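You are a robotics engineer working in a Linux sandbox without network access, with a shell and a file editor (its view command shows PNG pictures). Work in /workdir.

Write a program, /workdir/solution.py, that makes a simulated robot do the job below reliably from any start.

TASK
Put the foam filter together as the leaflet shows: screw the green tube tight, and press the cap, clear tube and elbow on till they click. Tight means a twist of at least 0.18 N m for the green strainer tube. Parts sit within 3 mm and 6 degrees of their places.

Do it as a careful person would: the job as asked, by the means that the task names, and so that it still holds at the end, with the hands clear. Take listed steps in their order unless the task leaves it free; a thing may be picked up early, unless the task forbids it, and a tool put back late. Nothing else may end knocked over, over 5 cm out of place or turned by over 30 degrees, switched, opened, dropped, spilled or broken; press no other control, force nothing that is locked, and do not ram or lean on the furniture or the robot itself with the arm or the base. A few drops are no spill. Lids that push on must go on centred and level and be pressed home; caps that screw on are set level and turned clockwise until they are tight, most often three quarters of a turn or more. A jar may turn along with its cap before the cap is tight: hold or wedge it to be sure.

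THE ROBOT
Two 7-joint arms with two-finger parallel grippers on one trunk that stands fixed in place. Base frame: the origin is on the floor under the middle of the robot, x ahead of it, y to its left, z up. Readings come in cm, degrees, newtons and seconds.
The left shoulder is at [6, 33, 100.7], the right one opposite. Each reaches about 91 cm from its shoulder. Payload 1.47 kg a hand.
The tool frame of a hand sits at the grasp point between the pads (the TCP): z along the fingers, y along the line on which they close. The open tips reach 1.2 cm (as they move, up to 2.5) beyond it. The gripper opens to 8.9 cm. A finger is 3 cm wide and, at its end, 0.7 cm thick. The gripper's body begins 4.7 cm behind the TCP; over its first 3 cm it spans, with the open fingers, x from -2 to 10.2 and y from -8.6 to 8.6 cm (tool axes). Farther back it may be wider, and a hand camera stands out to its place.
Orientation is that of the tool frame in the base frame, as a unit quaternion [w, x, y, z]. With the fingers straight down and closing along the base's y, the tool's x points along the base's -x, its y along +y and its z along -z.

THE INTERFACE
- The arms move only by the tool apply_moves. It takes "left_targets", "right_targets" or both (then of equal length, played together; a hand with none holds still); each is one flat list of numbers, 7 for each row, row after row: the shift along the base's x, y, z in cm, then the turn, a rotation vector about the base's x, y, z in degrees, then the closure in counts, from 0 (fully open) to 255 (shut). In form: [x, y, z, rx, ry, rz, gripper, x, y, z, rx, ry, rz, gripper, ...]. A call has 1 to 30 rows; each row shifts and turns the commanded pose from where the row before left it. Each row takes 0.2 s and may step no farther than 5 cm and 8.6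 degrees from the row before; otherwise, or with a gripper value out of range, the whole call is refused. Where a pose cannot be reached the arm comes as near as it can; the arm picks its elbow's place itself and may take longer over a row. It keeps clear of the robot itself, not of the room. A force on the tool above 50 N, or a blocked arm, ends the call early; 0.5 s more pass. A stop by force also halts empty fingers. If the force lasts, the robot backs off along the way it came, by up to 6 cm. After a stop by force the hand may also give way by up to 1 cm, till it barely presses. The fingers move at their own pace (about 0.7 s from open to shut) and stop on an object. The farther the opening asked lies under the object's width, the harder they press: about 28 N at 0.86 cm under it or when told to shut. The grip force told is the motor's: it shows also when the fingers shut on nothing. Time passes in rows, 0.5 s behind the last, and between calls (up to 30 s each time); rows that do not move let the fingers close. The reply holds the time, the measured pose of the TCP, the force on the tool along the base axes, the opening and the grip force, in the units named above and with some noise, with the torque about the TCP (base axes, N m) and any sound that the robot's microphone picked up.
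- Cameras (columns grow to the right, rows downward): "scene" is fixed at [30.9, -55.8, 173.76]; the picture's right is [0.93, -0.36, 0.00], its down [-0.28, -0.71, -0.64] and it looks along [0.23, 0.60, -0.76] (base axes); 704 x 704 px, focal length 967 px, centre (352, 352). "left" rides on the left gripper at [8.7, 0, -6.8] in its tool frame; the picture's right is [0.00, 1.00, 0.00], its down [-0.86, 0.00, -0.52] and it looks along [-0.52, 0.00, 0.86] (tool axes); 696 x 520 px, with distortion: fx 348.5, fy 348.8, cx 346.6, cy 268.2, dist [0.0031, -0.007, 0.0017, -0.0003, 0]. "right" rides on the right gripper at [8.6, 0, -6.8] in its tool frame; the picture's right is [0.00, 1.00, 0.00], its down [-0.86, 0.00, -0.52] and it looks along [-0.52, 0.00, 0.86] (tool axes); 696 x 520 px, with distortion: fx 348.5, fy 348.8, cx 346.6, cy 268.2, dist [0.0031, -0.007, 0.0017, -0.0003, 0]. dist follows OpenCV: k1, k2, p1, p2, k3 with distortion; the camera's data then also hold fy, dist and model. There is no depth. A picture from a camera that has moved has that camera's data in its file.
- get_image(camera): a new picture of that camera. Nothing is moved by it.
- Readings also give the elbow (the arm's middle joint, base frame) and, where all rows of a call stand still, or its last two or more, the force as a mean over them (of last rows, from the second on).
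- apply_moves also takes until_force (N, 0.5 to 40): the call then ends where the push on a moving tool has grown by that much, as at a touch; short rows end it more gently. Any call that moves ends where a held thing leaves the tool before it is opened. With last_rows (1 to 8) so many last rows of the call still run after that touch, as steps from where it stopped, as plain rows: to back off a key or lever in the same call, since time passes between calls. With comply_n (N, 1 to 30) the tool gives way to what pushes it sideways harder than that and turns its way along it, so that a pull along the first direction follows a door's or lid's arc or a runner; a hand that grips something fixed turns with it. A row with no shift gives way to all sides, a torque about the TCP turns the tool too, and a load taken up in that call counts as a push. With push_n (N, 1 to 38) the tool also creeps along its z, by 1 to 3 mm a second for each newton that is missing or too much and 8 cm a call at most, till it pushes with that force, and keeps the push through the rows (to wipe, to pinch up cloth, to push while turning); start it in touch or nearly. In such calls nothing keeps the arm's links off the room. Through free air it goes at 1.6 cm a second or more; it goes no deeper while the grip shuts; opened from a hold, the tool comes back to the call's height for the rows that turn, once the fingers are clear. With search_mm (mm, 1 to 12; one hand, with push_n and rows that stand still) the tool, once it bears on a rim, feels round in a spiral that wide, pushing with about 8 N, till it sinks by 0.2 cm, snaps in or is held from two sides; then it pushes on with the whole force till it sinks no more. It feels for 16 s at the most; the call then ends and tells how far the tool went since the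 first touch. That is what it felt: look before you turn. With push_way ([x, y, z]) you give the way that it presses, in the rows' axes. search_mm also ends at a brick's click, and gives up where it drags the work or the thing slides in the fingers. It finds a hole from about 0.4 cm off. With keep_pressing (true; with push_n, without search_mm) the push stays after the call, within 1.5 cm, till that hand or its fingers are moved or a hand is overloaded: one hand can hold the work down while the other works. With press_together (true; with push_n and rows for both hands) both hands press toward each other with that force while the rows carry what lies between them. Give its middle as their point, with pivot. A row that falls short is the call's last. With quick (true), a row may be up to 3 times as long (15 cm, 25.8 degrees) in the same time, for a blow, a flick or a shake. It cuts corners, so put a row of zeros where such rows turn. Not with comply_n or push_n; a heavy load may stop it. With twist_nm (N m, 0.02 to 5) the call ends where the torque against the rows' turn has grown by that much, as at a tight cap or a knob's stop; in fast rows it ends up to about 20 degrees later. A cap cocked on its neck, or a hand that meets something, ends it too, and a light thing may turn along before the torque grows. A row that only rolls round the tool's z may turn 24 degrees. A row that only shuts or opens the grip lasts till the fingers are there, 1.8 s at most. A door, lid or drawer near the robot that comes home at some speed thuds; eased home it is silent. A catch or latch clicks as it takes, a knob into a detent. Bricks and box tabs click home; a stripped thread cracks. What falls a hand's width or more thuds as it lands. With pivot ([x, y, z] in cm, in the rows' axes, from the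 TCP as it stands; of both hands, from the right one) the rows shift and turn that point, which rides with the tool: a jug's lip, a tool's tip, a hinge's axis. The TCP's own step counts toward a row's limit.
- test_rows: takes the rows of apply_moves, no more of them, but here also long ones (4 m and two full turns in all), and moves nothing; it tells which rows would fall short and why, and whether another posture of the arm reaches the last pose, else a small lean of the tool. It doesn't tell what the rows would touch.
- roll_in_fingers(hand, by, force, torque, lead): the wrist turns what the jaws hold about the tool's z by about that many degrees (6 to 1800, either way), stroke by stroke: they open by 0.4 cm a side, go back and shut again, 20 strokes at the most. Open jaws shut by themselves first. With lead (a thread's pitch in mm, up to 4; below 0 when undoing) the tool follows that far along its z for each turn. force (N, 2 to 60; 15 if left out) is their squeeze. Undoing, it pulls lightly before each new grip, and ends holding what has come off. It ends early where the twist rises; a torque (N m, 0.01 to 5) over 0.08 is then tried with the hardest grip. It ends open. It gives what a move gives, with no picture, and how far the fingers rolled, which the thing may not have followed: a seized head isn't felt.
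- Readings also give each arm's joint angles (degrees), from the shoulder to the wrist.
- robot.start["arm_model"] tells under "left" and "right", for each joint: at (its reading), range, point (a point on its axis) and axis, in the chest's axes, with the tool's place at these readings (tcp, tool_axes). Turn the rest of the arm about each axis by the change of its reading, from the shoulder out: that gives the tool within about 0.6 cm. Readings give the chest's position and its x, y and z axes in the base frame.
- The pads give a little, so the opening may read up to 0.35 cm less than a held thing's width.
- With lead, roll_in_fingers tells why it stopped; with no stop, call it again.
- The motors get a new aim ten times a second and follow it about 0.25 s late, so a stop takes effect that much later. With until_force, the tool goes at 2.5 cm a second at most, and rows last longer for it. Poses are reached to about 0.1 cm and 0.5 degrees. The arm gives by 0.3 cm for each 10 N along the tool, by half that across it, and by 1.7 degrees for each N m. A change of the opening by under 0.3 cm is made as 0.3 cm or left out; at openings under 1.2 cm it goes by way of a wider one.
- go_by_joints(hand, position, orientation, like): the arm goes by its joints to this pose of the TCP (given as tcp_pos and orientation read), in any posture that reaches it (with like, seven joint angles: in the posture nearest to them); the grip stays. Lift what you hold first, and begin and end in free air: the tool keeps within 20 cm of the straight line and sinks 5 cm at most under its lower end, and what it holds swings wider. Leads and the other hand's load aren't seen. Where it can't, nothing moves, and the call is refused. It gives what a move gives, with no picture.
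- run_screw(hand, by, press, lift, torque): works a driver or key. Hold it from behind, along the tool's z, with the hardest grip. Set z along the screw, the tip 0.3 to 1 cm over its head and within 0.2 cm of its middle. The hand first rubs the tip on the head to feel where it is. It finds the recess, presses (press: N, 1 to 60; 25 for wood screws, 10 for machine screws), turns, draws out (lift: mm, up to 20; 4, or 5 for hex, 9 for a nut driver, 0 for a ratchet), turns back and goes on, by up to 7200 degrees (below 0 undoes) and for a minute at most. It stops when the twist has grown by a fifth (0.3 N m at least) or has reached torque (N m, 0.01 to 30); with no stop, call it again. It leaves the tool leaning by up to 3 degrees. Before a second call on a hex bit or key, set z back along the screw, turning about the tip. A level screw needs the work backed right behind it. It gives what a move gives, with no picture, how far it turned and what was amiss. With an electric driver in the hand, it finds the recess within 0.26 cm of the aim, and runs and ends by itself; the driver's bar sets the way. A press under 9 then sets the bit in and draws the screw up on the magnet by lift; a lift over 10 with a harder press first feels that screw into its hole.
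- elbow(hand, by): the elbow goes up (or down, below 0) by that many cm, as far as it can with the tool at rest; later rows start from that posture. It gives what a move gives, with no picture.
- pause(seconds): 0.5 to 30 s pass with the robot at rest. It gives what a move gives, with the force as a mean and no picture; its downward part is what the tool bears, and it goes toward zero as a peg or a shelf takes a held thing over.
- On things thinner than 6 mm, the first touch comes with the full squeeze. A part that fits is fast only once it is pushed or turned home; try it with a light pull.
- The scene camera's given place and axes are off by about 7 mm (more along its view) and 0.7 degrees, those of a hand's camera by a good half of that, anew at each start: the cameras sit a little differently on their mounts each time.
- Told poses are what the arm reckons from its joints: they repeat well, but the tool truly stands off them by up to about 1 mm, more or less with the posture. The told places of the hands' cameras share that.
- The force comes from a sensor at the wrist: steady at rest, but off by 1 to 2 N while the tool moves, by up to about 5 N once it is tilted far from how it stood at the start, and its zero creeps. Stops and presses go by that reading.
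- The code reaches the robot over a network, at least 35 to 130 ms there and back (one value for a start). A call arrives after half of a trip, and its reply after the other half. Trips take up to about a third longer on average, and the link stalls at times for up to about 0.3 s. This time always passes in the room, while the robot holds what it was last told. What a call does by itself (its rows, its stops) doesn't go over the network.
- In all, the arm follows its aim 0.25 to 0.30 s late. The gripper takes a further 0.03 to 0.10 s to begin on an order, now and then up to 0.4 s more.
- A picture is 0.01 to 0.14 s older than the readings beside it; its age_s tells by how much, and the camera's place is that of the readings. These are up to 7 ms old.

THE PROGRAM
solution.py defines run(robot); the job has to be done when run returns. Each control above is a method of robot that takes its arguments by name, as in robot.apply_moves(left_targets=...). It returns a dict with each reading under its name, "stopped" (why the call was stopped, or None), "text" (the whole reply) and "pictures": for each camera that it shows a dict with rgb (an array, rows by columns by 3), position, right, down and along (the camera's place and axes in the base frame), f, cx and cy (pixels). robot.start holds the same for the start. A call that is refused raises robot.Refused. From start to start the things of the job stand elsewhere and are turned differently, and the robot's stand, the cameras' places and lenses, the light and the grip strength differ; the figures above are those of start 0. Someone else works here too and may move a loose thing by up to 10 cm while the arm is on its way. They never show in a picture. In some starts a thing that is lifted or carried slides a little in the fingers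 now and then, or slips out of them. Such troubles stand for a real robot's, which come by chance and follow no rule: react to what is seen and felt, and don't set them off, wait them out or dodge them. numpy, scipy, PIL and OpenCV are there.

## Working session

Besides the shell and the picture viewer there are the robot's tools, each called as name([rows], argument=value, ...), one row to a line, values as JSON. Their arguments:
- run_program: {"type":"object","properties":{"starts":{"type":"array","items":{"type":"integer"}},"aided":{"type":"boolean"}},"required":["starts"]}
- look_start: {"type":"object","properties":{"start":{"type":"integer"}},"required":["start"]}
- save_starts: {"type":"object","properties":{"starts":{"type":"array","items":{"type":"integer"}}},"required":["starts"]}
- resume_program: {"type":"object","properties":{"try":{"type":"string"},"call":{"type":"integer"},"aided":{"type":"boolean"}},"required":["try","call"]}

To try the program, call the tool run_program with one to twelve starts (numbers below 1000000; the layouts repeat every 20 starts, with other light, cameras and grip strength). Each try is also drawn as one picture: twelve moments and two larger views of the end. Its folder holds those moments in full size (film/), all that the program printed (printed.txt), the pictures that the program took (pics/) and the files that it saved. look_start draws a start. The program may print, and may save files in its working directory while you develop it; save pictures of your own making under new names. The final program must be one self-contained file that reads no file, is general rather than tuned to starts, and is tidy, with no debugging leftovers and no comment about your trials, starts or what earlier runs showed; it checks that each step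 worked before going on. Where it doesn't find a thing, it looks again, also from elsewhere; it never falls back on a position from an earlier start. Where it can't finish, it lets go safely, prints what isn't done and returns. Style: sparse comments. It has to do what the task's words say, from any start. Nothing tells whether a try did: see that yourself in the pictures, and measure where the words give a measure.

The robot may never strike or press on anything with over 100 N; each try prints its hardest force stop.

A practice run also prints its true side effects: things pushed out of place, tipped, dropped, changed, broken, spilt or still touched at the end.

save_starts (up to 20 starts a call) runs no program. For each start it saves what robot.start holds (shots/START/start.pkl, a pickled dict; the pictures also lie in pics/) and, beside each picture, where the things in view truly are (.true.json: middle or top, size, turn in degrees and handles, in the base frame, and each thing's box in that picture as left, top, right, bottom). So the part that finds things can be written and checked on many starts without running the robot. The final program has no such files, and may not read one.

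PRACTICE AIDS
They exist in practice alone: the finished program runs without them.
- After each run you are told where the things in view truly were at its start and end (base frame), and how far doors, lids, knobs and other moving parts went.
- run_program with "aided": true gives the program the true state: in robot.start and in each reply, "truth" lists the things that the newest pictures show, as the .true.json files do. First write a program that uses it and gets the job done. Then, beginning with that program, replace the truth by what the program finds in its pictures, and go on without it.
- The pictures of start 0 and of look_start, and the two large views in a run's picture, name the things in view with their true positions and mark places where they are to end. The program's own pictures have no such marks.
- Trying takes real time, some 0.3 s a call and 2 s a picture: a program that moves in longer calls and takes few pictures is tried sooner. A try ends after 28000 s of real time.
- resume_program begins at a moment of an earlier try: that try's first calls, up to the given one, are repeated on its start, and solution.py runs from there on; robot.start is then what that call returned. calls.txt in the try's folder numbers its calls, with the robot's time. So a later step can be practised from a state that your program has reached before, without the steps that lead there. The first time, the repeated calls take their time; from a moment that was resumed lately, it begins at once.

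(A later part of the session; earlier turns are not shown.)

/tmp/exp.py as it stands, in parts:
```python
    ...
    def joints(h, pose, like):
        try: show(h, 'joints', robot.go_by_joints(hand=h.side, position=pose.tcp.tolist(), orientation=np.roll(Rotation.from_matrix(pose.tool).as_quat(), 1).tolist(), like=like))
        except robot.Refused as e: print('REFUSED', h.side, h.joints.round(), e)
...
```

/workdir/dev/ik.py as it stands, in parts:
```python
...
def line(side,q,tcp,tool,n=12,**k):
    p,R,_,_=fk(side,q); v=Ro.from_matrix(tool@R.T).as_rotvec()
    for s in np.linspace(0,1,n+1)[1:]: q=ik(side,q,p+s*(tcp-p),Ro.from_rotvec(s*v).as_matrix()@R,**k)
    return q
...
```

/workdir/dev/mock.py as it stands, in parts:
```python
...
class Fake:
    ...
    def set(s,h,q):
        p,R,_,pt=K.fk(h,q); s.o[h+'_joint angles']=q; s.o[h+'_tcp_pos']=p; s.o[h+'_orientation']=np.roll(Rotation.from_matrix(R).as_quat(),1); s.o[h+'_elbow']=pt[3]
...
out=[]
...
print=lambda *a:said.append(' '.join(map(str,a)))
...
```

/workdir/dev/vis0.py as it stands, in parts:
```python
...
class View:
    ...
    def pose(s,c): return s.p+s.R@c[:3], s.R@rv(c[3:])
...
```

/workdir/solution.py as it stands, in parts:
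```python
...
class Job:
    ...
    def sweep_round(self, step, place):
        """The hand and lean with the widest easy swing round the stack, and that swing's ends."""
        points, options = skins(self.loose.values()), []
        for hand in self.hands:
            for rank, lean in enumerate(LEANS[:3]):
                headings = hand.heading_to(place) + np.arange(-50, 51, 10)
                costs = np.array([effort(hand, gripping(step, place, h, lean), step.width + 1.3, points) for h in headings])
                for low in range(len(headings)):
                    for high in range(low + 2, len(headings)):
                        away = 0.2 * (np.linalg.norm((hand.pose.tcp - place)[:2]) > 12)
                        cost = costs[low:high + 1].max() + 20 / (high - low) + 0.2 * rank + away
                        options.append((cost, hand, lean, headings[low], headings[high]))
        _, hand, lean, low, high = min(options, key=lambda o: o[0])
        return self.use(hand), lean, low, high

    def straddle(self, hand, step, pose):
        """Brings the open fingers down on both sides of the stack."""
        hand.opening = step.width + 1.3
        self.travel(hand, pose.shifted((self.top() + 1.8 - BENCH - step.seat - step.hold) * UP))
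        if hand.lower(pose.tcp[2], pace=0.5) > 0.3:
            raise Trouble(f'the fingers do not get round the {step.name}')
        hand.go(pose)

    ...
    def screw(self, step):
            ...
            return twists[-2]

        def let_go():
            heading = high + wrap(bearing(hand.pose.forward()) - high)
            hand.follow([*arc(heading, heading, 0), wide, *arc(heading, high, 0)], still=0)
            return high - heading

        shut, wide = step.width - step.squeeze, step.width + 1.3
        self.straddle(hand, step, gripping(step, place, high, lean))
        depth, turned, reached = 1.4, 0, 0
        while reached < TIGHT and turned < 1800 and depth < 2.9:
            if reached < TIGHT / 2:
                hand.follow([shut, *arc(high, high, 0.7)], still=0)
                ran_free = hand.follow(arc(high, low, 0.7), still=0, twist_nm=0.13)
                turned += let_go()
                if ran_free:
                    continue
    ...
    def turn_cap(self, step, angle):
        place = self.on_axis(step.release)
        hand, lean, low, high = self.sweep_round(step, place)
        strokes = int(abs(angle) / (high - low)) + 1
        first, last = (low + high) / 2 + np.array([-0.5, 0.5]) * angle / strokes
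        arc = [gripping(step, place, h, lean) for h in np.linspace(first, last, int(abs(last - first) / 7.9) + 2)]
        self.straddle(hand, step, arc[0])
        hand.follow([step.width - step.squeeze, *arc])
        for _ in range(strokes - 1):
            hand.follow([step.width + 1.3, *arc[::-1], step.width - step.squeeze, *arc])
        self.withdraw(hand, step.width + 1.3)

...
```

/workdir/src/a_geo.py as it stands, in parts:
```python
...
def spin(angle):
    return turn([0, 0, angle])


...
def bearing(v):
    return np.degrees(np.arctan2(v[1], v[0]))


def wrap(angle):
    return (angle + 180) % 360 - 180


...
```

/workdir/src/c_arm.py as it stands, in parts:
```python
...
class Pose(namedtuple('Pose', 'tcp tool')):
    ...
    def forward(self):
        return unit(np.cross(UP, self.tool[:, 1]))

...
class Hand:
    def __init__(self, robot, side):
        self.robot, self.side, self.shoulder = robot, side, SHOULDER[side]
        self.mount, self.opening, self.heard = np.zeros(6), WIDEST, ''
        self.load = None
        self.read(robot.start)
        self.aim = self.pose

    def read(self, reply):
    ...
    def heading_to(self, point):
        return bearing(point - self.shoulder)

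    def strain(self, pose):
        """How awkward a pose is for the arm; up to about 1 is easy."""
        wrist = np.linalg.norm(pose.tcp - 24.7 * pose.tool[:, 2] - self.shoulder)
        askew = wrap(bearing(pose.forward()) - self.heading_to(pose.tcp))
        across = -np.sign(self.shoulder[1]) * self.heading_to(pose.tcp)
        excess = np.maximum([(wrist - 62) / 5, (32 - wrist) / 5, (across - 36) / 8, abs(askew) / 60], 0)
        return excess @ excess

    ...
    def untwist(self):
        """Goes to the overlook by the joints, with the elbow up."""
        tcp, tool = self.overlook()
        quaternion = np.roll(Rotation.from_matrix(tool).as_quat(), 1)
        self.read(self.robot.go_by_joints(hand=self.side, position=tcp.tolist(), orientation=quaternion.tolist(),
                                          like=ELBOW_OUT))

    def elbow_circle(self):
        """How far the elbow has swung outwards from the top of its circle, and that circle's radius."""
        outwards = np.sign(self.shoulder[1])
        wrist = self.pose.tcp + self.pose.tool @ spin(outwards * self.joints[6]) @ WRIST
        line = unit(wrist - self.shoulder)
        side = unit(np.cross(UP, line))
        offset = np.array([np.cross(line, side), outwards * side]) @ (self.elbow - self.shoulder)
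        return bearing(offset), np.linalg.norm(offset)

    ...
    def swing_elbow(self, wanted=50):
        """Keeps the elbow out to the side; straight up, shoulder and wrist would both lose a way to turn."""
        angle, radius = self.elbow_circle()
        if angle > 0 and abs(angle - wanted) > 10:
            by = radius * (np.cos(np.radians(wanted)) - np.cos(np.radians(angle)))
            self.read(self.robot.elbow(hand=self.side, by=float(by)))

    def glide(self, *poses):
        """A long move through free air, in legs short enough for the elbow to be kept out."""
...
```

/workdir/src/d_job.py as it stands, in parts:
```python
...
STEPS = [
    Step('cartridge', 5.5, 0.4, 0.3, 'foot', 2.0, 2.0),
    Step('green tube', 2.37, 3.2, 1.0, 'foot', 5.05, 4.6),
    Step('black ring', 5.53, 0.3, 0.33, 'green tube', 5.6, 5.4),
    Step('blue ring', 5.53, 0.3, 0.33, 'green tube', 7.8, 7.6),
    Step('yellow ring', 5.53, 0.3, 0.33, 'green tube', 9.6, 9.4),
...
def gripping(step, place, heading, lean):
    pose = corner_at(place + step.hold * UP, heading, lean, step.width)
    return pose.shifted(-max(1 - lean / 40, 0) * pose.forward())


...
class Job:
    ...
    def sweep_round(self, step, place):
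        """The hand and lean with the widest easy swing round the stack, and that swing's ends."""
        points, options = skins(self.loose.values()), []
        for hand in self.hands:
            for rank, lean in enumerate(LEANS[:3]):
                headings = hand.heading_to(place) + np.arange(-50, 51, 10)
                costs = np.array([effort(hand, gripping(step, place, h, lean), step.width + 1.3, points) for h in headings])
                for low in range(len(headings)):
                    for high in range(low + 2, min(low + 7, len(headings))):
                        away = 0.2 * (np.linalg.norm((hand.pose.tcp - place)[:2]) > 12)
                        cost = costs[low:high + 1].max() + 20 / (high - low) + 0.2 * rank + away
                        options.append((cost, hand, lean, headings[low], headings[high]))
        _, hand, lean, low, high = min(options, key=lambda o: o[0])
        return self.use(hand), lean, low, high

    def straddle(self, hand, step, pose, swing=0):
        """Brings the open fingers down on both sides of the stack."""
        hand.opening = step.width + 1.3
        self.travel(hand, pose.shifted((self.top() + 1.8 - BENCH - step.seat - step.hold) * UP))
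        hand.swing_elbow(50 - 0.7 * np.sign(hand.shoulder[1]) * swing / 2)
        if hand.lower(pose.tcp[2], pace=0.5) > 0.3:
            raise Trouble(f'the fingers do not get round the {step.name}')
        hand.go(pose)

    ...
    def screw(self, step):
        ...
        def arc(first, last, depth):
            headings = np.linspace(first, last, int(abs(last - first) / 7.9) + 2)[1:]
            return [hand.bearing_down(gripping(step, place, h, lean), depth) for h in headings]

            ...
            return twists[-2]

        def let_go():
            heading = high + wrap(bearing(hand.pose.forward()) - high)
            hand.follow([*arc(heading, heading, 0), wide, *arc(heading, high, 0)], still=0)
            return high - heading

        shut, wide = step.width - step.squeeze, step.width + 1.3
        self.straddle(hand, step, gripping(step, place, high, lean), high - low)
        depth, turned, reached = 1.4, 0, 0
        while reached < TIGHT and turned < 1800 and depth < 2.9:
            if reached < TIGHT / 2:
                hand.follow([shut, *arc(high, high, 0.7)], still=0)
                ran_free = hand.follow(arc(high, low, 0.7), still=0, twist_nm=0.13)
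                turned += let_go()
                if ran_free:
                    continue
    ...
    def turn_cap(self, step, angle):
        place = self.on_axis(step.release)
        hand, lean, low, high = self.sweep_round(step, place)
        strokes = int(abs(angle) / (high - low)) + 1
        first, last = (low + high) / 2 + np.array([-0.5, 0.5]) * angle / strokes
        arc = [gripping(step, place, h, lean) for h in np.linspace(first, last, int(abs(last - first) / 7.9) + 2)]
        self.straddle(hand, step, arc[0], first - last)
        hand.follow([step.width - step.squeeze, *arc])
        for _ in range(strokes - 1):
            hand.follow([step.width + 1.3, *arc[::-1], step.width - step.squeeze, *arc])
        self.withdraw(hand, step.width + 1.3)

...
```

```bash
cd /workdir && for w in 62 72; do for l in "24, np.linalg.norm(step[3:]) / 32" "16, np.linalg.norm(step[3:]) / 20"; do echo "w $w legs $l"; SUB="wanted=50=>wanted=$w;;swing_elbow(50 =>swing_elbow($w ;;24, np.linalg.norm(step[3:]) / 32=>$l;;-106, 52, 127, 130, -56, 66, 40=>-93, 67, 126, 129, -69, 82, 47" python3 dev/mock.py $(seq 0 39) | cut -c1-260 | tail -7; done; done
```

```text
w 62 legs 24, np.linalg.norm(step[3:]) / 32
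23 (48, 'green', 'peer', 'l', 18, -8, -8, 154, -39, -7, 32) (17, 'black', 'peer', 'l', 78, -61, -77, 163, -102, 65, 95) 0.05 2.023 0 105 62 620 79 
27 (32, 'green', 'screw', 'l', -49, 36, 53, 127, -73, 0, 26) (-57, 'green', 'let_go', 'l', 62, 38, -44, 99, -187, -22, 232) 0.15 3.014 0 104 62 587 79 
31 (30, 'green', 'screw', 'l', -32, 31, 36, 121, -75, -4, 41) (-37, 'green', 'tighten', 'l', 59, 45, -50, 93, -164, -23, 212) 0.18 3.025 0 107 62 619 79 
32 (34, 'green', 'screw', 'l', 89, 20, -44, 140, 75, -14, -31) (-6, 'green', 'park', 'l', 30, 1, -31, 98, 181, -54, -181) 0.06 3.03 0 106 62 650 79 
36 (39, 'green', 'let_go', 'l', -2, 16, 20, 138, -64, -17, 35) (12, 'elbow', 'peer', 'r', -118, 73, 116, 168, -70, 72, 52) 0.12 3.023 0 104 62 610 79 
38 (49, 'green', 'peer', 'l', 26, -7, -8, 153, -38, -7, 31) (15, 'elbow', 'peer', 'r', -108, 74, 114, 166, -72, 75, 63) 0.04 2.018 0 106 62 587 79 
home [-92, 67, 126, 128, -69, 82, 47] jumps [64, 49, 48, 39, 39, 39, 38, 34, 32, 32] lims [-63, -57, -37, -6, 6, 9, 12, 14, 14, 15] sv [0.03, 0.04, 0.05, 0.06, 0.11, 0.11] resets 2.268625 elbow z 99 y 62 time 588.125
w 62 legs 16, np.linalg.norm(step[3:]) / 20
23 (48, 'green', 'peer', 'l', 18, -8, -8, 154, -39, -7, 32) (17, 'black', 'peer', 'l', 78, -61, -77, 163, -102, 65, 95) 0.05 2.022 0 105 62 659 79 
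27 (32, 'green', 'screw', 'l', -49, 36, 53, 127, -73, 0, 26) (-57, 'green', 'tighten', 'l', 63, 39, -44, 100, -186, -21, 232) 0.15 3.016 0 105 62 618 79 
31 (31, 'green', 'screw', 'l', -31, 30, 35, 121, -74, -4, 41) (-37, 'green', 'tighten', 'l', 59, 45, -50, 93, -164, -23, 212) 0.18 3.027 0 107 61 650 79 
32 (34, 'green', 'screw', 'l', 89, 20, -44, 140, 75, -14, -31) (-6, 'green', 'park', 'l', 30, 1, -31, 98, 181, -54, -181) 0.06 3.032 0 106 62 683 79 
36 (39, 'green', 'let_go', 'l', -3, 16, 21, 138, -64, -16, 35) (12, 'elbow', 'peer', 'r', -116, 76, 115, 168, -71, 75, 53) 0.12 3.02 0 107 61 635 79 
38 (50, 'green', 'peer', 'l', 25, -7, -8, 153, -38, -7, 31) (15, 'elbow', 'peer', 'r', -107, 74, 113, 166, -73, 76, 63) 0.04 2.018 0 106 62 619 79 
home [-92, 67, 126, 128, -69, 82, 47] jumps [50, 48, 40, 39, 39, 39, 34, 32, 32, 31] lims [-63, -57, -37, -6, 9, 12, 14, 14, 15, 15] sv [0.04, 0.05, 0.06, 0.11, 0.11, 0.12] resets 2.268875 elbow z 98 y 62 time 620.525
w 72 legs 24, np.linalg.norm(step[3:]) / 32
23 (48, 'green', 'peer', 'l', 18, -8, -8, 154, -39, -7, 32) (16, 'blue ', 'peer', 'l', 53, -75, -85, 164, -108, 60, 61) 0.05 2.021 0 100 63 617 79 
27 (31, 'green', 'screw', 'l', -49, 36, 54, 127, -74, 0, 26) (-45, 'green', 'tighten', 'l', 65, 40, -50, 100, -174, -21, 220) 0.15 3.016 0 100 63 590 79 
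31 (34, 'green', 'screw', 'l', -32, 30, 35, 121, -73, -4, 40) (-26, 'green', 'let_go', 'l', 61, 47, -57, 92, -153, -26, 202) 0.14 3.02 0 102 62 611 79 
32 (37, 'green', 'let_go', 'l', -15, 12, 26, 145, -56, -18, 27) (-6, 'green', 'park', 'l', 30, 1, -31, 98, 181, -54, -181) 0.06 3.026 0 103 63 643 79 
36 (38, 'green', 'let_go', 'l', -2, 16, 20, 137, -65, -17, 36) (13, 'blue ', 'peer', 'l', -118, 70, 108, 167, -76, 68, 50) 0.12 3.02 0 103 62 605 79 
38 (49, 'green', 'peer', 'l', 26, -7, -8, 153, -38, -7, 31) (15, 'elbow', 'peer', 'r', -107, 75, 113, 166, -73, 76, 63) 0.04 2.021 0 100 62 592 79 
home [-92, 67, 126, 128, -69, 82, 47] jumps [64, 49, 48, 39, 39, 39, 38, 37, 34, 31] lims [-45, -40, -26, -6, 9, 9, 13, 14, 14, 14] sv [0.03, 0.04, 0.05, 0.06, 0.11, 0.11] resets 2.267925 elbow z 93 y 63 time 586.9
w 72 legs 16, np.linalg.norm(step[3:]) / 20
23 (48, 'green', 'peer', 'l', 18, -8, -8, 154, -39, -7, 32) (16, 'blue ', 'peer', 'l', 53, -75, -85, 164, -108, 60, 61) 0.05 2.022 0 100 63 659 79 
27 (32, 'green', 'screw', 'l', -49, 36, 53, 127, -73, 0, 26) (-48, 'green', 'let_go', 'l', 64, 39, -48, 99, -177, -22, 223) 0.15 3.017 0 100 62 619 79 
31 (36, 'green', 'screw', 'l', -31, 30, 35, 121, -73, -5, 40) (-26, 'green', 'let_go', 'l', 61, 47, -57, 92, -153, -26, 202) 0.14 3.018 0 102 62 635 79 
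32 (37, 'green', 'let_go', 'l', -15, 12, 26, 145, -56, -18, 27) (-6, 'green', 'park', 'l', 30, 1, -31, 98, 181, -54, -181) 0.06 3.029 0 102 63 678 79 
36 (39, 'green', 'let_go', 'l', -3, 16, 21, 138, -64, -16, 35) (13, 'blue ', 'peer', 'l', -118, 70, 108, 167, -76, 68, 50) 0.12 3.019 0 103 62 634 79 
38 (50, 'green', 'peer', 'l', 25, -7, -8, 153, -38, -7, 31) (15, 'elbow', 'peer', 'r', -106, 78, 113, 165, -74, 79, 64) 0.04 2.017 0 103 63 617 79 
home [-92, 67, 126, 128, -69, 82, 47] jumps [50, 48, 40, 39, 39, 39, 37, 36, 32, 31] lims [-48, -44, -26, -6, 9, 13, 14, 14, 15, 15] sv [0.04, 0.05, 0.06, 0.11, 0.11, 0.12] resets 2.265925 elbow z 94 y 63 time 615.75
```

```bash
cd /workdir && cat > /tmp/t.py <<'E'
import sys; sys.argv=['x']; __name__='m'; exec(open('/workdir/dev/mock.py').read()); import builtins; print=builtins.print
np.set_printoptions(precision=0,suppress=True,linewidth=200)
r=Fake(0); h=Hand(r,'left'); h.untwist()
for d in (50,56,65,75,82):
  for w in (55,75):
    h.untwist(); place=np.array([*(h.shoulder+d*spin(-25)[:,0])[:2],79.6]); st=STEPS[1]._replace(hold=.8)
    h.glide(gripping(st,place,-25,40)); 
    for _ in range(2): h.swing_elbow(w+(11 if 0 else 0))
    q=h.joints; out=[]
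    for sk in range(-50,51,10):
        p=gripping(st,place,-25+sk,40); r.set('left',K.line('left',q,p.tcp,p.tool,n=25)); h.read(r.o); out.append('%3d/%3d/%3d'%(h.elbow_circle()[0],h.joints[4],h.joints[5]))
    print(d,w,' '.join(out))
E
python3 /tmp/t.py
```

```text
50 55  67/-66/ 29  58/-76/ 20  51/-93/ 14  53/-108/ 21  55/-116/ 30  55/-119/ 39  54/-118/ 48  53/-115/ 57  51/-110/ 64  50/-105/ 72  50/-99/ 79
50 75  80/-77/ 40  77/-88/ 36  75/-100/ 35  75/-111/ 40  75/-118/ 47  75/-122/ 55  74/-122/ 64  73/-121/ 73  72/-118/ 81  71/-114/ 89  71/-110/ 96
56 55  72/-67/ 34  65/-76/ 26  58/-89/ 21  56/-103/ 23  56/-112/ 31  55/-116/ 39  55/-116/ 47  53/-114/ 56  52/-110/ 64  52/-106/ 71  52/-101/ 78
56 75  83/-76/ 43  79/-86/ 38  76/-97/ 37  75/-108/ 40  75/-115/ 46  74/-120/ 53  73/-121/ 62  72/-120/ 70  71/-118/ 78  71/-115/ 86  70/-111/ 93
65 55  77/-66/ 41  71/-73/ 34  65/-82/ 28  59/-93/ 27  56/-103/ 30  55/-108/ 36  53/-110/ 44  52/-109/ 52  51/-107/ 60  51/-104/ 68  51/-100/ 75
65 75  88/-75/ 49  84/-84/ 43  81/-93/ 40  78/-103/ 41  76/-111/ 45  75/-116/ 51  73/-119/ 59  72/-119/ 67  71/-118/ 74  71/-116/ 82  71/-113/ 89
75 55  85/-64/ 51  80/-70/ 43  74/-77/ 37  68/-85/ 34  62/-93/ 34  58/-99/ 37  56/-102/ 43  54/-103/ 50  53/-102/ 57  53/-101/ 65  53/-99/ 73
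75 75  94/-73/ 56  91/-80/ 49  86/-88/ 45  82/-96/ 43  78/-104/ 44  76/-110/ 48  74/-113/ 54  72/-115/ 61  71/-115/ 68  70/-114/ 75  70/-113/ 82
82 55 -121/-24/ 61  81/-60/ 50  75/-66/ 42  68/-72/ 36  61/-79/ 34  55/-84/ 35  51/-88/ 39  48/-89/ 45  46/-89/ 52  46/-88/ 60 -135/-82/ 69
82 75 -95/-50/ 64  95/-74/ 55  90/-81/ 48  85/-89/ 45  80/-96/ 44  76/-102/ 46  73/-106/ 50  70/-108/ 56  69/-109/ 62  69/-109/ 68 -91/-126/ 73
```

```bash
cd /workdir && python3 - <<'E'
s=open('src/d_job.py').read()
s=s.replace("        hand.swing_elbow(50 - 0.7 * np.sign(hand.shoulder[1]) * swing / 2)\n","").replace("def straddle(self, hand, step, pose, swing=0):","def straddle(self, hand, step, pose):")
s=s.replace("gripping(step, place, high, lean), high - low)","gripping(step, place, high, lean))").replace("self.straddle(hand, step, arc[0], first - last)","self.straddle(hand, step, arc[0])")
s=s.replace("for high in range(low + 2, min(low + 7, len(headings))):","for high in range(low + 2, len(headings)):")
open('src/d_job.py','w').write(s)
s=open('src/c_arm.py').read()
s=s.replace("wanted=50","wanted=70").replace("-106, 52, 127, 130, -56, 66, 40","-93, 67, 126, 129, -69, 82, 47")
open('src/c_arm.py','w').write(s)
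E
python3 dev/mock.py $(seq 0 79) | cut -c1-260;  SUB="wanted=70=>wanted=62" python3 dev/mock.py $(seq 0 79) | cut -c1-260; SUB="24, np.linalg.norm(step[3:]) / 32=>999, np.linalg.norm(step[3:]) / 999" python3 dev/mock.py $(seq 0 79) | cut -c1-260
```

```text
3 (37, 'green', 'let_go', 'l', -44, 25, 49, 131, -96, -7, 56) (16, 'elbow', 'peer', 'r', -89, 66, 107, 165, -99, 67, 87) 0.26 2.026 0 101 63 600 79 
7 (39, 'green', 'let_go', 'l', -33, 24, 37, 124, -105, -5, 76) (21, 'black', 'peer', 'l', -114, 70, 86, 160, -120, 40, 54) 0.2 2.015 0 104 62 529 77 
9 (37, 'green', 'screw', 'r', -24, 27, 40, 122, -106, -3, 75) (17, 'cap', 'peer', 'r', -106, 76, 102, 163, -91, 68, 56) 0.26 2.017 0 103 62 546 79 
14 (42, 'green', 'screw', 'r', -32, 28, 51, 129, -105, -5, 63) (15, 'elbow', 'peer', 'r', -124, 78, 111, 165, -73, 76, 44) 0.25 2.02 0 103 62 550 79 
18 (40, 'green', 'let_go', 'l', -1, 14, 12, 141, -52, -17, 29) (14, 'cap', 'peer', 'r', -95, 60, 107, 166, -84, 51, 54) 0.26 2.029 0 102 63 616 79 
23 (42, 'green', 'let_go', 'l', -6, 14, 12, 140, -53, -17, 30) (17, 'black', 'peer', 'l', -101, 67, 102, 164, -103, 71, 93) 0.26 3.023 0 104 63 598 79 
27 (35, 'green', 'let_go', 'l', -25, 24, 29, 122, -96, -7, 69) (5, 'clear', 'lift', 'l', 169, -80, -105, 88, -110, 45, 52) 0.27 2.017 0 102 62 562 79 
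29 (39, 'green', 'screw', 'r', -28, 26, 41, 127, -97, -9, 58) (17, 'air s', 'peer', 'r', -121, 78, 96, 164, -101, 57, 42) 0.25 2.016 0 104 62 540 79 
32 (40, 'green', 'screw', 'l', 77, 16, -33, 143, 64, -18, -27) (-6, 'green', 'park', 'l', 28, 1, -29, 98, 181, -54, -181) 0.23 3.025 0 104 62 616 79 
34 (38, 'green', 'screw', 'r', -37, 30, 59, 132, -105, -2, 61) (9, 'blue ', 'peer', 'l', -115, 71, 111, 171, -74, 68, 48) 0.25 2.019 0 103 62 554 79 
36 (39, 'green', 'let_go', 'l', 8, 14, 12, 141, -52, -17, 29) (13, 'blue ', 'peer', 'l', -118, 71, 108, 167, -77, 69, 50) 0.26 2.019 0 104 62 569 79 
38 (40, 'green', 'peer', 'l', 26, -7, -8, 153, -39, -7, 32) (15, 'elbow', 'peer', 'r', -104, 81, 112, 165, -76, 83, 65) 0.04 2.019 0 104 63 558 79 
43 (45, 'green', 'peer', 'l', 23, -6, -8, 152, -36, -7, 29) (16, 'elbow', 'peer', 'r', -96, 67, 106, 165, -100, 64, 81) 0.04 2.02 0 103 62 587 79 
47 (38, 'green', 'let_go', 'l', -28, 24, 29, 122, -100, -7, 73) (9, 'clear', 'pick', 'l', 165, -80, -105, 92, -112, 46, 54) 0.27 2.018 0 103 63 551 79 
49 (36, 'green', 'screw', 'r', -26, 27, 42, 123, -107, -2, 76) (16, 'cap', 'peer', 'r', -109, 68, 104, 165, -88, 60, 55) 0.26 2.015 0 104 62 539 79 
52 (37, 'green', 'let_go', 'l', -2, 14, 14, 141, -50, -17, 27) (14, 'black', 'peer', 'l', -110, 71, 104, 167, -89, 62, 55) 0.26 2.024 0 102 63 606 79 
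54 (39, 'green', 'screw', 'r', -40, 30, 59, 133, -106, -2, 62) (12, 'elbow', 'peer', 'r', -128, 81, 113, 168, -72, 78, 43) 0.25 2.02 0 102 62 556 79 
56 (39, 'green', 'screw', 'r', 5, 26, 19, 118, -96, -10, 71) (14, 'black', 'peer', 'l', -100, 61, 106, 166, -86, 52, 54) 0.27 2.023 0 104 62 560 79 
58 (44, 'green', 'let_go', 'l', -46, 25, 53, 132, -106, -7, 64) (14, 'black', 'peer', 'l', -116, 73, 103, 166, -90, 65, 55) 0.25 3.029 0 102 63 620 79 
63 (43, 'green', 'let_go', 'l', -47, 24, 48, 130, -103, -8, 63) (18, 'blue ', 'peer', 'l', -136, 68, 93, 163, -103, 47, 46) 0.26 2.02 0 104 63 567 79 
68 (36, 'green', 'let_go', 'l', -21, 24, 32, 122, -99, -6, 71) (-28, 'green', 'let_go', 'l', 81, 77, -91, 90, -117, -53, 203) 0.27 3.017 0 104 62 563 79 
69 (40, 'green', 'screw', 'r', -19, 26, 34, 121, -105, -5, 77) (17, 'blue ', 'peer', 'l', -79, 65, 97, 163, -119, 71, 103) 0.26 2.017 0 103 62 546 79 
76 (46, 'green', 'peer', 'l', 28, -6, -8, 152, -35, -7, 29) (13, 'blue ', 'peer', 'l', 58, -72, -77, 167, -91, 63, 55) 0.04 2.017 0 104 62 554 79 
78 (38, 'green', 'screw', 'l', 96, 30, -58, 132, 106, -2, -61) (16, 'black', 'peer', 'l', -115, 73, 102, 165, -90, 64, 55) 0.29 3.021 0 102 63 593 79 
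home [-92, 67, 126, 128, -69, 82, 47] jumps [46, 45, 44, 43, 42, 42, 40, 40, 40, 40] lims [-28, -6, 5, 9, 9, 12, 13, 13, 14, 14] sv [0.04, 0.04, 0.04, 0.19, 0.2, 0.2] resets 2.093225 elbow z 98 y 63 time 561.775
3 (43, 'green', 'let_go', 'l', -40, 24, 44, 130, -101, -9, 62) (16, 'elbow', 'peer', 'r', -92, 58, 109, 164, -96, 59, 88) 0.26 2.025 0 104 62 599 79 
9 (38, 'green', 'screw', 'r', 8, 20, 4, 131, -64, -17, 42) (17, 'cap', 'peer', 'r', -110, 62, 104, 163, -86, 54, 55) 0.27 2.015 0 106 62 543 79 
11 (32, 'green', 'screw', 'l', -14, 26, 11, 117, -104, -19, 73) (1, 'cap', 'park', 'l', 172, 25, -173, 134, 5, 43, -4) 0.27 3.017 0 104 62 576 79 
12 (36, 'green', 'let_go', 'l', -41, 26, 52, 132, -96, -6, 54) (14, 'cap', 'peer', 'r', -95, 62, 106, 166, -85, 54, 54) 0.26 2.027 0 106 62 618 79 
14 (41, 'green', 'let_go', 'r', 92, 24, -43, 130, 99, -10, -60) (15, 'elbow', 'peer', 'r', 54, -74, -68, 166, -71, 72, 43) 0.26 3.025 0 107 62 570 79 
18 (39, 'green', 'screw', 'l', -53, 38, 63, 135, -75, 1, 19) (14, 'cap', 'peer', 'r', -99, 50, 111, 167, -79, 42, 52) 0.09 3.026 0 105 62 614 79 
23 (42, 'green', 'let_go', 'l', -6, 14, 12, 140, -53, -17, 30) (17, 'black', 'peer', 'l', -101, 67, 102, 164, -103, 71, 93) 0.24 3.026 0 105 62 604 79 
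27 (35, 'green', 'let_go', 'l', -25, 24, 29, 122, -96, -7, 69) (-34, 'green', 'let_go', 'l', 74, 72, -84, 88, -127, -49, 209) 0.19 3.015 0 106 62 562 79 
29 (40, 'green', 'let_go', 'r', 49, 16, -8, 136, 59, -17, -36) (17, 'air s', 'peer', 'r', 59, -73, -84, 163, -100, 51, 43) 0.26 2.018 0 107 61 544 79 
32 (73, 'cap', 'turn_cap', 'l', 30, 5, 12, 139, 81, -16, -63) (-11, 'elbow', 'straddle', 'l', 186, -53, -105, 80, 95, -106, -60) 0.06 3.033 0 105 62 630 79 
34 (38, 'green', 'screw', 'r', -37, 30, 59, 132, -105, -1, 61) (9, 'blue ', 'peer', 'l', -117, 68, 112, 171, -73, 65, 47) 0.25 2.023 0 105 62 560 79 
36 (40, 'green', 'let_go', 'l', 7, 14, 13, 141, -51, -17, 28) (12, 'elbow', 'peer', 'r', -118, 73, 116, 168, -70, 72, 52) 0.26 2.021 0 104 62 572 79 
38 (40, 'green', 'peer', 'l', 26, -7, -8, 153, -39, -7, 32) (15, 'elbow', 'peer', 'r', -108, 74, 114, 166, -72, 75, 63) 0.04 2.017 0 106 62 555 79 
43 (38, 'green', 'let_go', 'l', 2, 16, 7, 136, -60, -17, 38) (16, 'elbow', 'peer', 'r', -98, 60, 108, 165, -98, 57, 82) 0.27 3.024 0 104 62 597 79 
47 (39, 'green', 'let_go', 'l', -27, 24, 28, 122, -101, -7, 74) (-34, 'green', 'let_go', 'l', 72, 71, -84, 89, -128, -48, 209) 0.19 3.012 0 105 62 545 79 
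48 (36, 'green', 'let_go', 'l', -20, 25, 32, 122, -98, -6, 71) (-27, 'green', 'let_go', 'l', 83, 78, -92, 90, -116, -54, 203) 0.27 3.016 0 106 62 562 79 
49 (37, 'green', 'screw', 'r', 9, 19, 5, 132, -61, -17, 39) (16, 'cap', 'peer', 'r', -109, 70, 104, 165, -89, 62, 55) 0.26 2.015 0 105 62 539 79 
52 (39, 'green', 'screw', 'l', -53, 38, 63, 135, -75, 1, 20) (14, 'black', 'peer', 'l', 69, -68, -75, 167, -88, 59, 55) 0.05 2.023 0 106 62 604 79 
54 (66, 'cap', 'turn_cap', 'r', 79, 7, -32, 141, 68, -11, -49) (12, 'elbow', 'peer', 'r', -130, 77, 114, 169, -71, 74, 42) 0.23 3.024 0 106 62 574 79 
58 (40, 'green', 'screw', 'l', 72, 17, -32, 141, 66, -17, -29) (-5, 'green', 'park', 'l', 23, 1, -23, 98, 181, -54, -181) 0.24 3.026 0 105 62 615 79 
63 (43, 'green', 'let_go', 'l', -48, 24, 49, 131, -103, -8, 63) (18, 'blue ', 'peer', 'l', -136, 60, 94, 162, -101, 39, 48) 0.07 3.016 0 106 62 565 79 
67 (38, 'green', 'let_go', 'l', -31, 24, 37, 123, -104, -5, 75) (18, 'blue ', 'peer', 'l', -106, 54, 99, 162, -116, 63, 107) 0.2 2.015 0 105 62 545 79 
68 (36, 'green', 'let_go', 'l', -22, 25, 33, 122, -99, -6, 71) (-32, 'green', 'let_go', 'l', 81, 73, -86, 89, -125, -49, 207) 0.22 3.017 0 106 62 563 79 
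69 (39, 'green', 'screw', 'r', 8, 21, 4, 129, -67, -16, 46) (18, 'blue ', 'peer', 'l', -80, 55, 98, 162, -116, 63, 107) 0.27 2.015 0 106 62 543 79 
71 (39, 'green', 'let_go', 'l', -37, 24, 37, 124, -105, -5, 77) (16, 'elbow', 'peer', 'r', -87, 55, 105, 164, -113, 58, 99) 0.19 2.019 0 104 61 562 79 
74 (40, 'green', 'let_go', 'r', 54, 16, -8, 135, 60, -16, -38) (17, 'air s', 'peer', 'r', 69, -46, -72, 163, -97, 41, 82) 0.27 2.02 0 105 62 549 79 
76 (46, 'green', 'peer', 'l', 28, -6, -8, 152, -35, -7, 29) (13, 'blue ', 'peer', 'l', 56, -64, -76, 167, -88, 55, 55) 0.04 2.016 0 106 62 552 79 
78 (39, 'green', 'let_go', 'l', -47, 26, 53, 132, -101, -6, 59) (16, 'black', 'peer', 'l', -115, 73, 102, 165, -90, 64, 55) 0.26 3.02 0 105 62 592 79 
home [-92, 67, 126, 128, -69, 82, 47] jumps [73, 66, 46, 43, 43, 42, 41, 40, 40, 40] lims [-34, -34, -32, -27, -11, -5, 1, 9, 12, 12] sv [0.04, 0.04, 0.05, 0.06, 0.07, 0.09] resets 2.1944125 elbow z 100 y 62 time 564.3625
3 (36, 'green', 'let_go', 'l', -45, 25, 49, 131, -95, -7, 55) (16, 'elbow', 'peer', 'r', -97, 47, 113, 164, -93, 48, 89) 0.22 2.018 0 97 62 544 79 
7 (60, 'green', 'peer', 'l', 17, -4, -8, 150, -25, -7, 21) (8, 'clear', 'pick', 'l', 166, -80, -105, 92, -113, 46, 54) 0.03 2.012 0 100 62 497 77 
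9 (37, 'green', 'screw', 'r', -24, 27, 40, 122, -106, -3, 75) (17, 'cap', 'peer', 'r', -108, 70, 103, 163, -89, 62, 56) 0.08 2.009 0 99 62 515 79 
11 (58, 'green', 'peer', 'l', 17, -2, -7, 148, -11, -7, 9) (0, 'clear', 'lift', 'l', 175, -84, -102, 83, -112, 48, 48) 0.01 2.013 0 99 62 527 79 
12 (37, 'green', 'let_go', 'l', -38, 25, 48, 131, -97, -8, 57) (12, 'elbow', 'look_round', 'r', -106, 106, 99, 157, -82, 71, -10) 0.26 3.016 0 94 63 567 79 
14 (42, 'green', 'screw', 'r', -32, 28, 51, 129, -105, -5, 63) (13, 'elbow', 'look_round', 'l', -105, 104, 99, 155, -82, 69, -9) 0.08 2.014 0 94 63 515 79 
18 (40, 'green', 'let_go', 'l', -1, 14, 13, 141, -51, -17, 28) (11, 'elbow', 'look_round', 'r', -107, 106, 99, 159, -81, 71, -10) 0.26 3.019 0 93 63 560 79 
23 (42, 'green', 'peer', 'l', 18, -8, -8, 154, -40, -7, 33) (16, 'blue ', 'peer', 'l', 52, -73, -85, 164, -107, 58, 62) 0.05 2.019 0 98 62 545 79 
27 (59, 'green', 'peer', 'l', 21, -1, -7, 148, -10, -7, 8) (6, 'clear', 'lift', 'l', 168, -83, -102, 88, -113, 48, 50) 0.01 2.015 0 100 62 526 79 
29 (39, 'green', 'screw', 'r', -28, 26, 40, 127, -97, -9, 58) (16, 'air s', 'peer', 'r', -120, 87, 95, 164, -103, 65, 40) 0.07 2.011 0 97 62 507 79 
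32 (40, 'green', 'screw', 'l', 77, 16, -33, 143, 64, -18, -27) (-6, 'green', 'park', 'l', 28, 1, -29, 98, 181, -54, -181) 0.23 3.016 0 92 63 545 79 
34 (38, 'green', 'screw', 'r', -37, 30, 59, 132, -105, -2, 61) (4, 'elbow', 'look_round', 'r', -128, 114, 99, 166, -78, 78, -14) 0.09 2.015 0 90 63 529 79 
36 (39, 'green', 'let_go', 'l', 8, 14, 12, 141, -52, -17, 29) (8, 'elbow', 'look_round', 'r', -116, 110, 99, 162, -80, 74, -12) 0.26 3.017 0 92 63 538 79 
38 (44, 'green', 'peer', 'l', 26, -7, -8, 153, -39, -7, 32) (10, 'elbow', 'look_round', 'r', -110, 108, 99, 159, -81, 73, -10) 0.04 2.011 0 93 63 520 79 
43 (49, 'green', 'peer', 'l', 23, -6, -8, 152, -36, -7, 29) (16, 'elbow', 'peer', 'r', -102, 52, 110, 164, -95, 49, 83) 0.04 2.019 0 97 62 555 79 
47 (52, 'green', 'peer', 'l', 18, -2, -9, 149, -17, -7, 14) (10, 'clear', 'lift', 'l', 164, -81, -103, 92, -113, 47, 53) 0.02 2.013 0 97 63 508 79 
48 (54, 'green', 'peer', 'l', 29, -2, -8, 149, -16, -7, 13) (18, 'elbow', 'peer', 'r', -106, 63, 104, 163, -99, 54, 70) 0.02 2.012 0 97 63 519 79 
52 (37, 'green', 'let_go', 'l', -2, 14, 14, 141, -50, -17, 27) (13, 'elbow', 'look_round', 'r', -104, 105, 99, 156, -82, 70, -9) 0.21 2.018 0 94 63 552 79 
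54 (39, 'green', 'screw', 'r', -40, 30, 59, 133, -106, -2, 62) (11, 'elbow', 'look_round', 'l', -108, 106, 99, 158, -82, 71, -10) 0.09 2.013 0 93 63 526 79 
56 (37, 'green', 'screw', 'r', 14, 24, 8, 121, -82, -13, 59) (12, 'elbow', 'look_round', 'r', -114, 106, 99, 158, -81, 71, -10) 0.04 2.014 0 94 63 526 79 
58 (42, 'green', 'let_go', 'l', -47, 25, 54, 132, -104, -6, 62) (11, 'elbow', 'look_round', 'r', -104, 107, 99, 159, -81, 71, -10) 0.25 3.02 0 93 63 562 79 
63 (43, 'green', 'let_go', 'l', -48, 24, 49, 131, -103, -8, 62) (17, 'blue ', 'peer', 'l', -136, 72, 93, 163, -104, 50, 45) 0.26 3.014 0 98 62 530 79 
67 (59, 'green', 'peer', 'l', 20, -3, -8, 150, -24, -7, 20) (5, 'clear', 'pick', 'l', 169, -83, -103, 90, -113, 47, 52) 0.03 2.013 0 100 63 507 79 
68 (52, 'green', 'peer', 'l', 28, -2, -9, 149, -18, -7, 15) (19, 'elbow', 'peer', 'r', -99, 70, 102, 162, -102, 63, 72) 0.02 2.014 0 98 63 522 79 
69 (41, 'green', 'screw', 'r', -18, 26, 33, 121, -106, -5, 78) (18, 'blue ', 'peer', 'l', -79, 64, 97, 163, -118, 71, 103) 0.06 2.009 0 99 62 515 79 
71 (62, 'green', 'peer', 'l', 14, -4, -8, 150, -26, -7, 21) (1, 'clear', 'lift', 'l', 173, -84, -101, 87, -112, 49, 49) 0.03 2.012 0 98 62 511 79 
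76 (50, 'green', 'peer', 'l', 28, -6, -8, 152, -35, -7, 29) (13, 'blue ', 'peer', 'l', 58, -72, -77, 167, -91, 63, 55) 0.04 2.013 0 95 63 521 79 
78 (38, 'green', 'screw', 'l', 96, 30, -58, 132, 106, -2, -61) (12, 'elbow', 'look_round', 'r', -102, 106, 99, 158, -81, 71, -10) 0.24 3.014 0 94 62 538 79 
home [-92, 67, 126, 128, -69, 82, 47] jumps [62, 60, 59, 59, 58, 54, 52, 52, 50, 49] lims [-6, 0, 1, 4, 5, 6, 8, 8, 10, 10] sv [0.01, 0.01, 0.02, 0.02, 0.02, 0.03] resets 2.10015 elbow z 90 y 63 time 525.175
```

```bash
cd /workdir && python3 - <<'E'
s=open('src/d_job.py').read()
s=s.replace("*arc(heading, high, 0)], still=0)\n","*arc(heading, high, 0)], still=0)\n            hand.swing_elbow()\n")
open('src/d_job.py','w').write(s)
E
python3 dev/mock.py $(seq 0 79) | cut -c1-260; SUB="24, np.linalg.norm(step[3:]) / 32=>999, np.linalg.norm(step[3:]) / 999" python3 dev/mock.py $(seq 0 79) | cut -c1-260
```

```text
9 (37, 'green', 'screw', 'r', -24, 27, 40, 122, -106, -3, 75) (17, 'cap', 'peer', 'r', -106, 76, 102, 163, -91, 68, 56) 0.26 2.017 0 103 62 546 79 
14 (42, 'green', 'screw', 'r', -32, 28, 51, 129, -105, -5, 63) (15, 'elbow', 'peer', 'r', -124, 78, 111, 165, -73, 76, 44) 0.25 2.02 0 103 62 550 79 
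29 (39, 'green', 'screw', 'r', -28, 26, 41, 127, -97, -9, 58) (17, 'air s', 'peer', 'r', -121, 78, 96, 164, -101, 57, 42) 0.25 2.016 0 104 62 540 79 
34 (38, 'green', 'screw', 'r', -37, 30, 59, 132, -105, -2, 61) (9, 'blue ', 'peer', 'l', -115, 71, 111, 171, -74, 68, 48) 0.25 2.019 0 103 62 554 79 
49 (36, 'green', 'screw', 'r', -26, 27, 42, 123, -107, -2, 76) (16, 'cap', 'peer', 'r', -109, 68, 104, 165, -88, 60, 55) 0.26 2.015 0 104 62 539 79 
54 (39, 'green', 'screw', 'r', -40, 30, 59, 133, -106, -2, 62) (12, 'elbow', 'peer', 'r', -128, 81, 113, 168, -72, 78, 43) 0.25 2.02 0 102 62 556 79 
56 (39, 'green', 'screw', 'r', 5, 26, 19, 118, -96, -10, 71) (14, 'black', 'peer', 'l', -100, 61, 106, 166, -86, 52, 54) 0.27 2.023 0 104 62 560 79 
69 (40, 'green', 'screw', 'r', -19, 26, 34, 121, -105, -5, 77) (17, 'blue ', 'peer', 'l', -79, 65, 97, 163, -119, 71, 103) 0.26 2.017 0 103 62 546 79 
home [-92, 67, 126, 128, -69, 82, 47] jumps [42, 40, 39, 39, 39, 38, 37, 36, 34, 33] lims [9, 12, 13, 13, 13, 14, 14, 14, 14, 14] sv [0.25, 0.25, 0.25, 0.25, 0.25, 0.26] resets 2.020075 elbow z 98 y 63 time 564.175
9 (37, 'green', 'screw', 'r', -24, 27, 40, 122, -106, -3, 75) (17, 'cap', 'peer', 'r', -108, 70, 103, 163, -89, 62, 56) 0.08 2.009 0 99 62 515 79 
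14 (42, 'green', 'screw', 'r', -32, 28, 51, 129, -105, -5, 63) (13, 'elbow', 'look_round', 'l', -105, 104, 99, 155, -82, 69, -9) 0.08 2.014 0 94 63 515 79 
29 (39, 'green', 'screw', 'r', -28, 26, 40, 127, -97, -9, 58) (16, 'air s', 'peer', 'r', -120, 87, 95, 164, -103, 65, 40) 0.07 2.011 0 97 62 507 79 
34 (38, 'green', 'screw', 'r', -37, 30, 59, 132, -105, -2, 61) (4, 'elbow', 'look_round', 'r', -128, 114, 99, 166, -78, 78, -14) 0.09 2.015 0 90 63 529 79 
54 (39, 'green', 'screw', 'r', -40, 30, 59, 133, -106, -2, 62) (11, 'elbow', 'look_round', 'l', -108, 106, 99, 158, -82, 71, -10) 0.09 2.013 0 93 63 526 79 
56 (37, 'green', 'screw', 'r', 14, 24, 8, 121, -82, -13, 59) (12, 'elbow', 'look_round', 'r', -114, 106, 99, 158, -81, 71, -10) 0.04 2.014 0 94 63 526 79 
69 (41, 'green', 'screw', 'r', -18, 26, 33, 121, -106, -5, 78) (18, 'blue ', 'peer', 'l', -79, 64, 97, 163, -118, 71, 103) 0.06 2.009 0 99 62 515 79 
home [-92, 67, 126, 128, -69, 82, 47] jumps [42, 41, 39, 39, 38, 37, 37, 35, 34, 33] lims [4, 8, 10, 10, 11, 11, 11, 11, 11, 12] sv [0.04, 0.05, 0.06, 0.07, 0.07, 0.08] resets 2.0145625000000003 elbow z 90 y 63 time 527.7375
```

```bash
cd /workdir && python3 - <<'E'
s=open('src/c_arm.py').read()
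s=s.replace('''    def swing_elbow(self, wanted=70):''','''    def swing_elbow(self):''').replace('''        angle, radius = self.elbow_circle()
        if angle''','''        angle, radius = self.elbow_circle()
        wanted = 68 + np.clip(-0.4 * self.outwards * self.askew(self.pose), 0, 18)
        if angle''').replace("        outwards = np.sign(self.shoulder[1])\n","").replace("spin(outwards *","spin(self.outwards *").replace("side), outwards * side","side), self.outwards * side")
s=s.replace('''    def strain(self, pose):''','''    def askew(self, pose):
        return wrap(bearing(pose.forward()) - self.heading_to(pose.tcp))

    def strain(self, pose):''').replace("        askew = wrap(bearing(pose.forward()) - self.heading_to(pose.tcp))\n","").replace("abs(askew) / 60","abs(self.askew(pose)) / 60").replace("-np.sign(self.shoulder[1]) *","-self.outwards *")
s=s.replace("        self.mount, self.opening,","        self.outwards = np.sign(self.shoulder[1])\n        self.mount, self.opening,")
open('src/c_arm.py','w').write(s)
s=open('src/d_job.py').read()
s=s.replace("np.sign(hand.shoulder[1])","hand.outwards")
open('src/d_job.py','w').write(s)
E
python3 dev/mock.py $(seq 0 119) | cut -c1-260; V=2 python3 dev/mock.py | cut -d'|' -f2- | cut -c1-250
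```

```text
home [-92, 67, 126, 128, -69, 82, 47] jumps [17, 17, 17, 17, 17, 17, 17, 16, 16, 16] lims [9, 12, 12, 12, 13, 13, 13, 13, 13, 14] sv [0.26, 0.28, 0.28, 0.29, 0.3, 0.3] resets 2.009533333333333 elbow z 98 y 63 time 547.475
 cartr l9/40/-12 | green l-30/40/-12 Sl40:-62..37 | black l0/40/-12 | blue  l11/40/-12 | yello l0/40/-12 | air s l-36/40/-12 | cap l-36/40/-12 l40 r2/50/38 Sl40:-62..37 l40 l40 P l40 | clear r12/50/38 l40 l40 P l40 | elbow r2/50/38 l40 l40 P l40 The 
 cartr l3/40/-26 | green r20/40/35 Sr40:-14..85 | black l-21/40/-26 | blue  l0/30/-26 | yello l-7/40/-26 | air s r26/40/35 | cap r25/30/35 r40 r2/20/35 Sr40:-14..85 r40 r40 P r40 | clear r8/40/35 r40 r40 P r40 | elbow r2/20/35 r40 r40 P r40 The filte
 cartr l0/40/-25 | green r11/40/24 Sr40:-15..64 | black l-10/40/-25 | blue  l0/40/-25 | yello l-8/40/-25 | air s r7/40/24 | cap r13/40/24 r40 r-1/40/24 Sr40:-15..64 r40 r40 P r40 | clear r1/40/24 r40 r40 P r40 | elbow r-1/40/24 r40 r40 P r40 The filt
 cartr l11/40/-19 | green l-39/40/-19 Sl40:-69..30 | black l0/20/-19 | blue  l14/20/-19 | yello l0/40/-19 | air s r21/40/44 | cap r20/40/44 l40 r0/30/44 Sl40:-69..30 l40 l40 P l40 | clear r12/40/44 l40 l40 P l40 | elbow r0/30/-315 l40 l40 P l40 The f
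 cartr l-2/40/-29 | green r13/40/26 Sr40:-23..76 | black l-13/40/-29 | blue  l-2/40/-29 | yello l-11/40/-29 | air s r8/40/26 | cap r15/40/26 r40 r0/40/26 Sr40:-23..76 r40 r40 P r40 | clear r2/40/26 r40 r40 P r40 | elbow r0/40/26 r40 r40 P r40 The fil
 cartr l1/40/-20 | green r10/40/29 Sl40:-60..19 | black l-10/40/-20 | blue  l0/40/-20 | yello l-7/40/-20 | air s r6/40/29 | cap r13/40/29 l40 r-5/40/29 Sl40:-60..19 l40 l40 P l40 | clear r0/40/29 l40 l40 P l40 | elbow r-5/40/29 l40 r40 P l40 The filt
 cartr l-6/40/-29 | green r4/40/28 Sr40:-21..78 | black l-18/40/-29 | blue  l-6/40/-29 | yello l-16/40/-29 | air s r0/40/28 | cap r5/40/28 r40 r2/40/28 Sr40:-21..78 r40 r40 P r40 | clear r-5/40/28 r40 r40 P r40 | elbow r2/40/28 r40 r40 P r40 The filt
 cartr l11/40/-15 | green l-31/40/-15 Sl40:-65..34 | black l-10/40/-15 | blue  l-7/40/-15 | yello l0/40/-15 | air s l-38/40/-15 | cap l-37/40/-15 l40 r1/40/43 l40 P l40 | clear l-39/40/-15 l40 l40 P l40 | elbow r1/40/45 l40 l40 P l40 The filter is pu
 cartr l2/40/-24 | green r16/40/38 Sr40:-11..88 | black l-8/40/-24 | blue  l3/40/-24 | yello l-6/40/-24 | air s r11/40/38 | cap r29/40/38 r40 r1/30/38 Sr40:-11..88 r40 r40 P r40 | clear r4/40/38 r40 r40 P r40 | elbow r1/30/38 r40 r40 P r40 The filter
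 cartr l-10/40/-38 | green r4/40/25 Sr40:-24..75 | black l-25/40/-38 | blue  l-15/30/-38 | yello l-19/40/-38 | air s r-21/40/25 | cap r5/20/25 r40 r-3/20/25 Sr40:-24..75 r40 r40 P r40 | clear r-8/40/25 r40 r40 P r40 | elbow r-3/20/25 r40 r40 P r40 Th
 cartr l-7/40/-31 | green r5/40/28 Sr40:-21..78 | black l-24/40/-31 | blue  l7/30/-31 | yello l-17/40/-31 | air s r19/40/28 | cap r7/20/28 r40 r1/20/28 Sr40:-21..78 r40 r40 P r40 | clear r-6/40/28 r40 r40 P r40 | elbow r1/20/28 r40 r40 P r40 The filt
 cartr l15/40/-11 | green l-36/40/-11 Sl40:-61..38 | black l5/30/-11 | blue  l8/40/-11 | yello l4/40/-11 | air s l-42/40/-11 | cap l-42/40/-11 l40 r2/40/43 Sl40:-61..38 l40 l40 P l40 | clear l-43/40/-11 l40 l40 P l40 | elbow r2/40/43 l40 l40 P l40 Th
 cartr l5/40/-25 | green r19/40/42 Sl40:-75..24 | black l-9/10/-25 | blue  l6/10/-25 | yello l-7/40/-25 | air s r25/30/42 | cap r25/20/42 l40 r2/10/42 Sl40:-75..24 l40 l40 P l40 | clear r-3/40/42 l40 l40 P l40 | elbow r2/10/42 l40 r40 P l40 The filte
 cartr l-4/40/-30 | green r13/40/28 Sr40:-21..78 | black l-17/40/-30 | blue  l-6/40/-30 | yello l-13/40/-30 | air s r8/40/28 | cap r-3/40/28 r40 r3/30/28 Sr40:-21..78 r40 r40 P r40 | clear r2/40/28 r40 r40 P r40 | elbow r3/30/28 r40 r40 P r40 The fil
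 cartr l10/40/-39 | green r19/40/32 Sr40:-17..82 | black l-27/20/-39 | blue  l-13/10/-39 | yello l-21/40/-39 | air s r3/20/32 | cap r13/10/32 r40 r-1/10/32 Sr40:-17..82 r40 r40 P r40 | clear r-24/40/32 r40 r40 P r40 | elbow r-1/10/32 r40 r40 P r40 Th
 cartr l2/40/-28 | green r14/40/29 Sr40:-20..79 | black l-7/40/-28 | blue  l4/40/-28 | yello l-7/40/-28 | air s r10/40/29 | cap r18/40/29 r40 r1/30/29 Sr40:-20..79 r40 r40 P r40 | clear r3/40/29 r40 r40 P r40 | elbow r1/30/29 r40 r40 P r40 The filter
 cartr l-12/40/-31 | green r18/40/38 Sr40:-11..88 | black l-17/10/-31 | blue  l0/10/-31 | yello l-14/40/-31 | air s r13/20/38 | cap r23/10/38 r40 r2/10/38 Sr40:-11..88 r40 r40 P r40 | clear r-5/40/38 r40 r40 P r40 | elbow r2/10/38 r40 r40 P r40 The f
 cartr l2/40/-20 | green r17/40/33 Sl40:-70..29 | black l-8/40/-20 | blue  l2/40/-20 | yello l-6/40/-20 | air s r13/40/33 | cap r20/40/33 r40 r0/40/33 Sl40:-70..29 l40 l40 P l40 | clear r6/40/33 r40 r40 P r40 | elbow r0/40/33 r40 r40 P r40 The filter
 cartr l7/40/-24 | green r20/40/42 Sl40:-74..25 | black l-4/20/-24 | blue  l10/20/-24 | yello l-4/40/-24 | air s r16/20/42 | cap r26/20/42 l40 r-2/10/42 Sl40:-74..25 l40 l40 P l40 | clear r26/40/42 l40 l40 P l40 | elbow r-2/10/42 l40 r40 P l40 The fi
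 cartr l0/40/-26 | green r16/40/27 Sr40:-22..77 | black l-11/40/-26 | blue  l-1/40/-26 | yello l-9/40/-26 | air s r13/40/27 | cap r19/40/27 r40 r-2/40/27 Sr40:-22..77 r40 r40 P r40 | clear r6/40/27 r40 r40 P r40 | elbow r-2/40/27 r40 r40 P r40 The fi
home [-92, 67, 126, 128, -69, 82, 47] jumps [17, 16, 16, 16, 16, 16, 16, 16, 16, 16] lims [14, 14, 15, 16, 16, 17, 17, 17, 18, 19] sv [0.3, 0.32, 0.32, 0.32, 0.32, 0.33] resets 2.0093500000000004 elbow z 98 y 63 time 546.45
```

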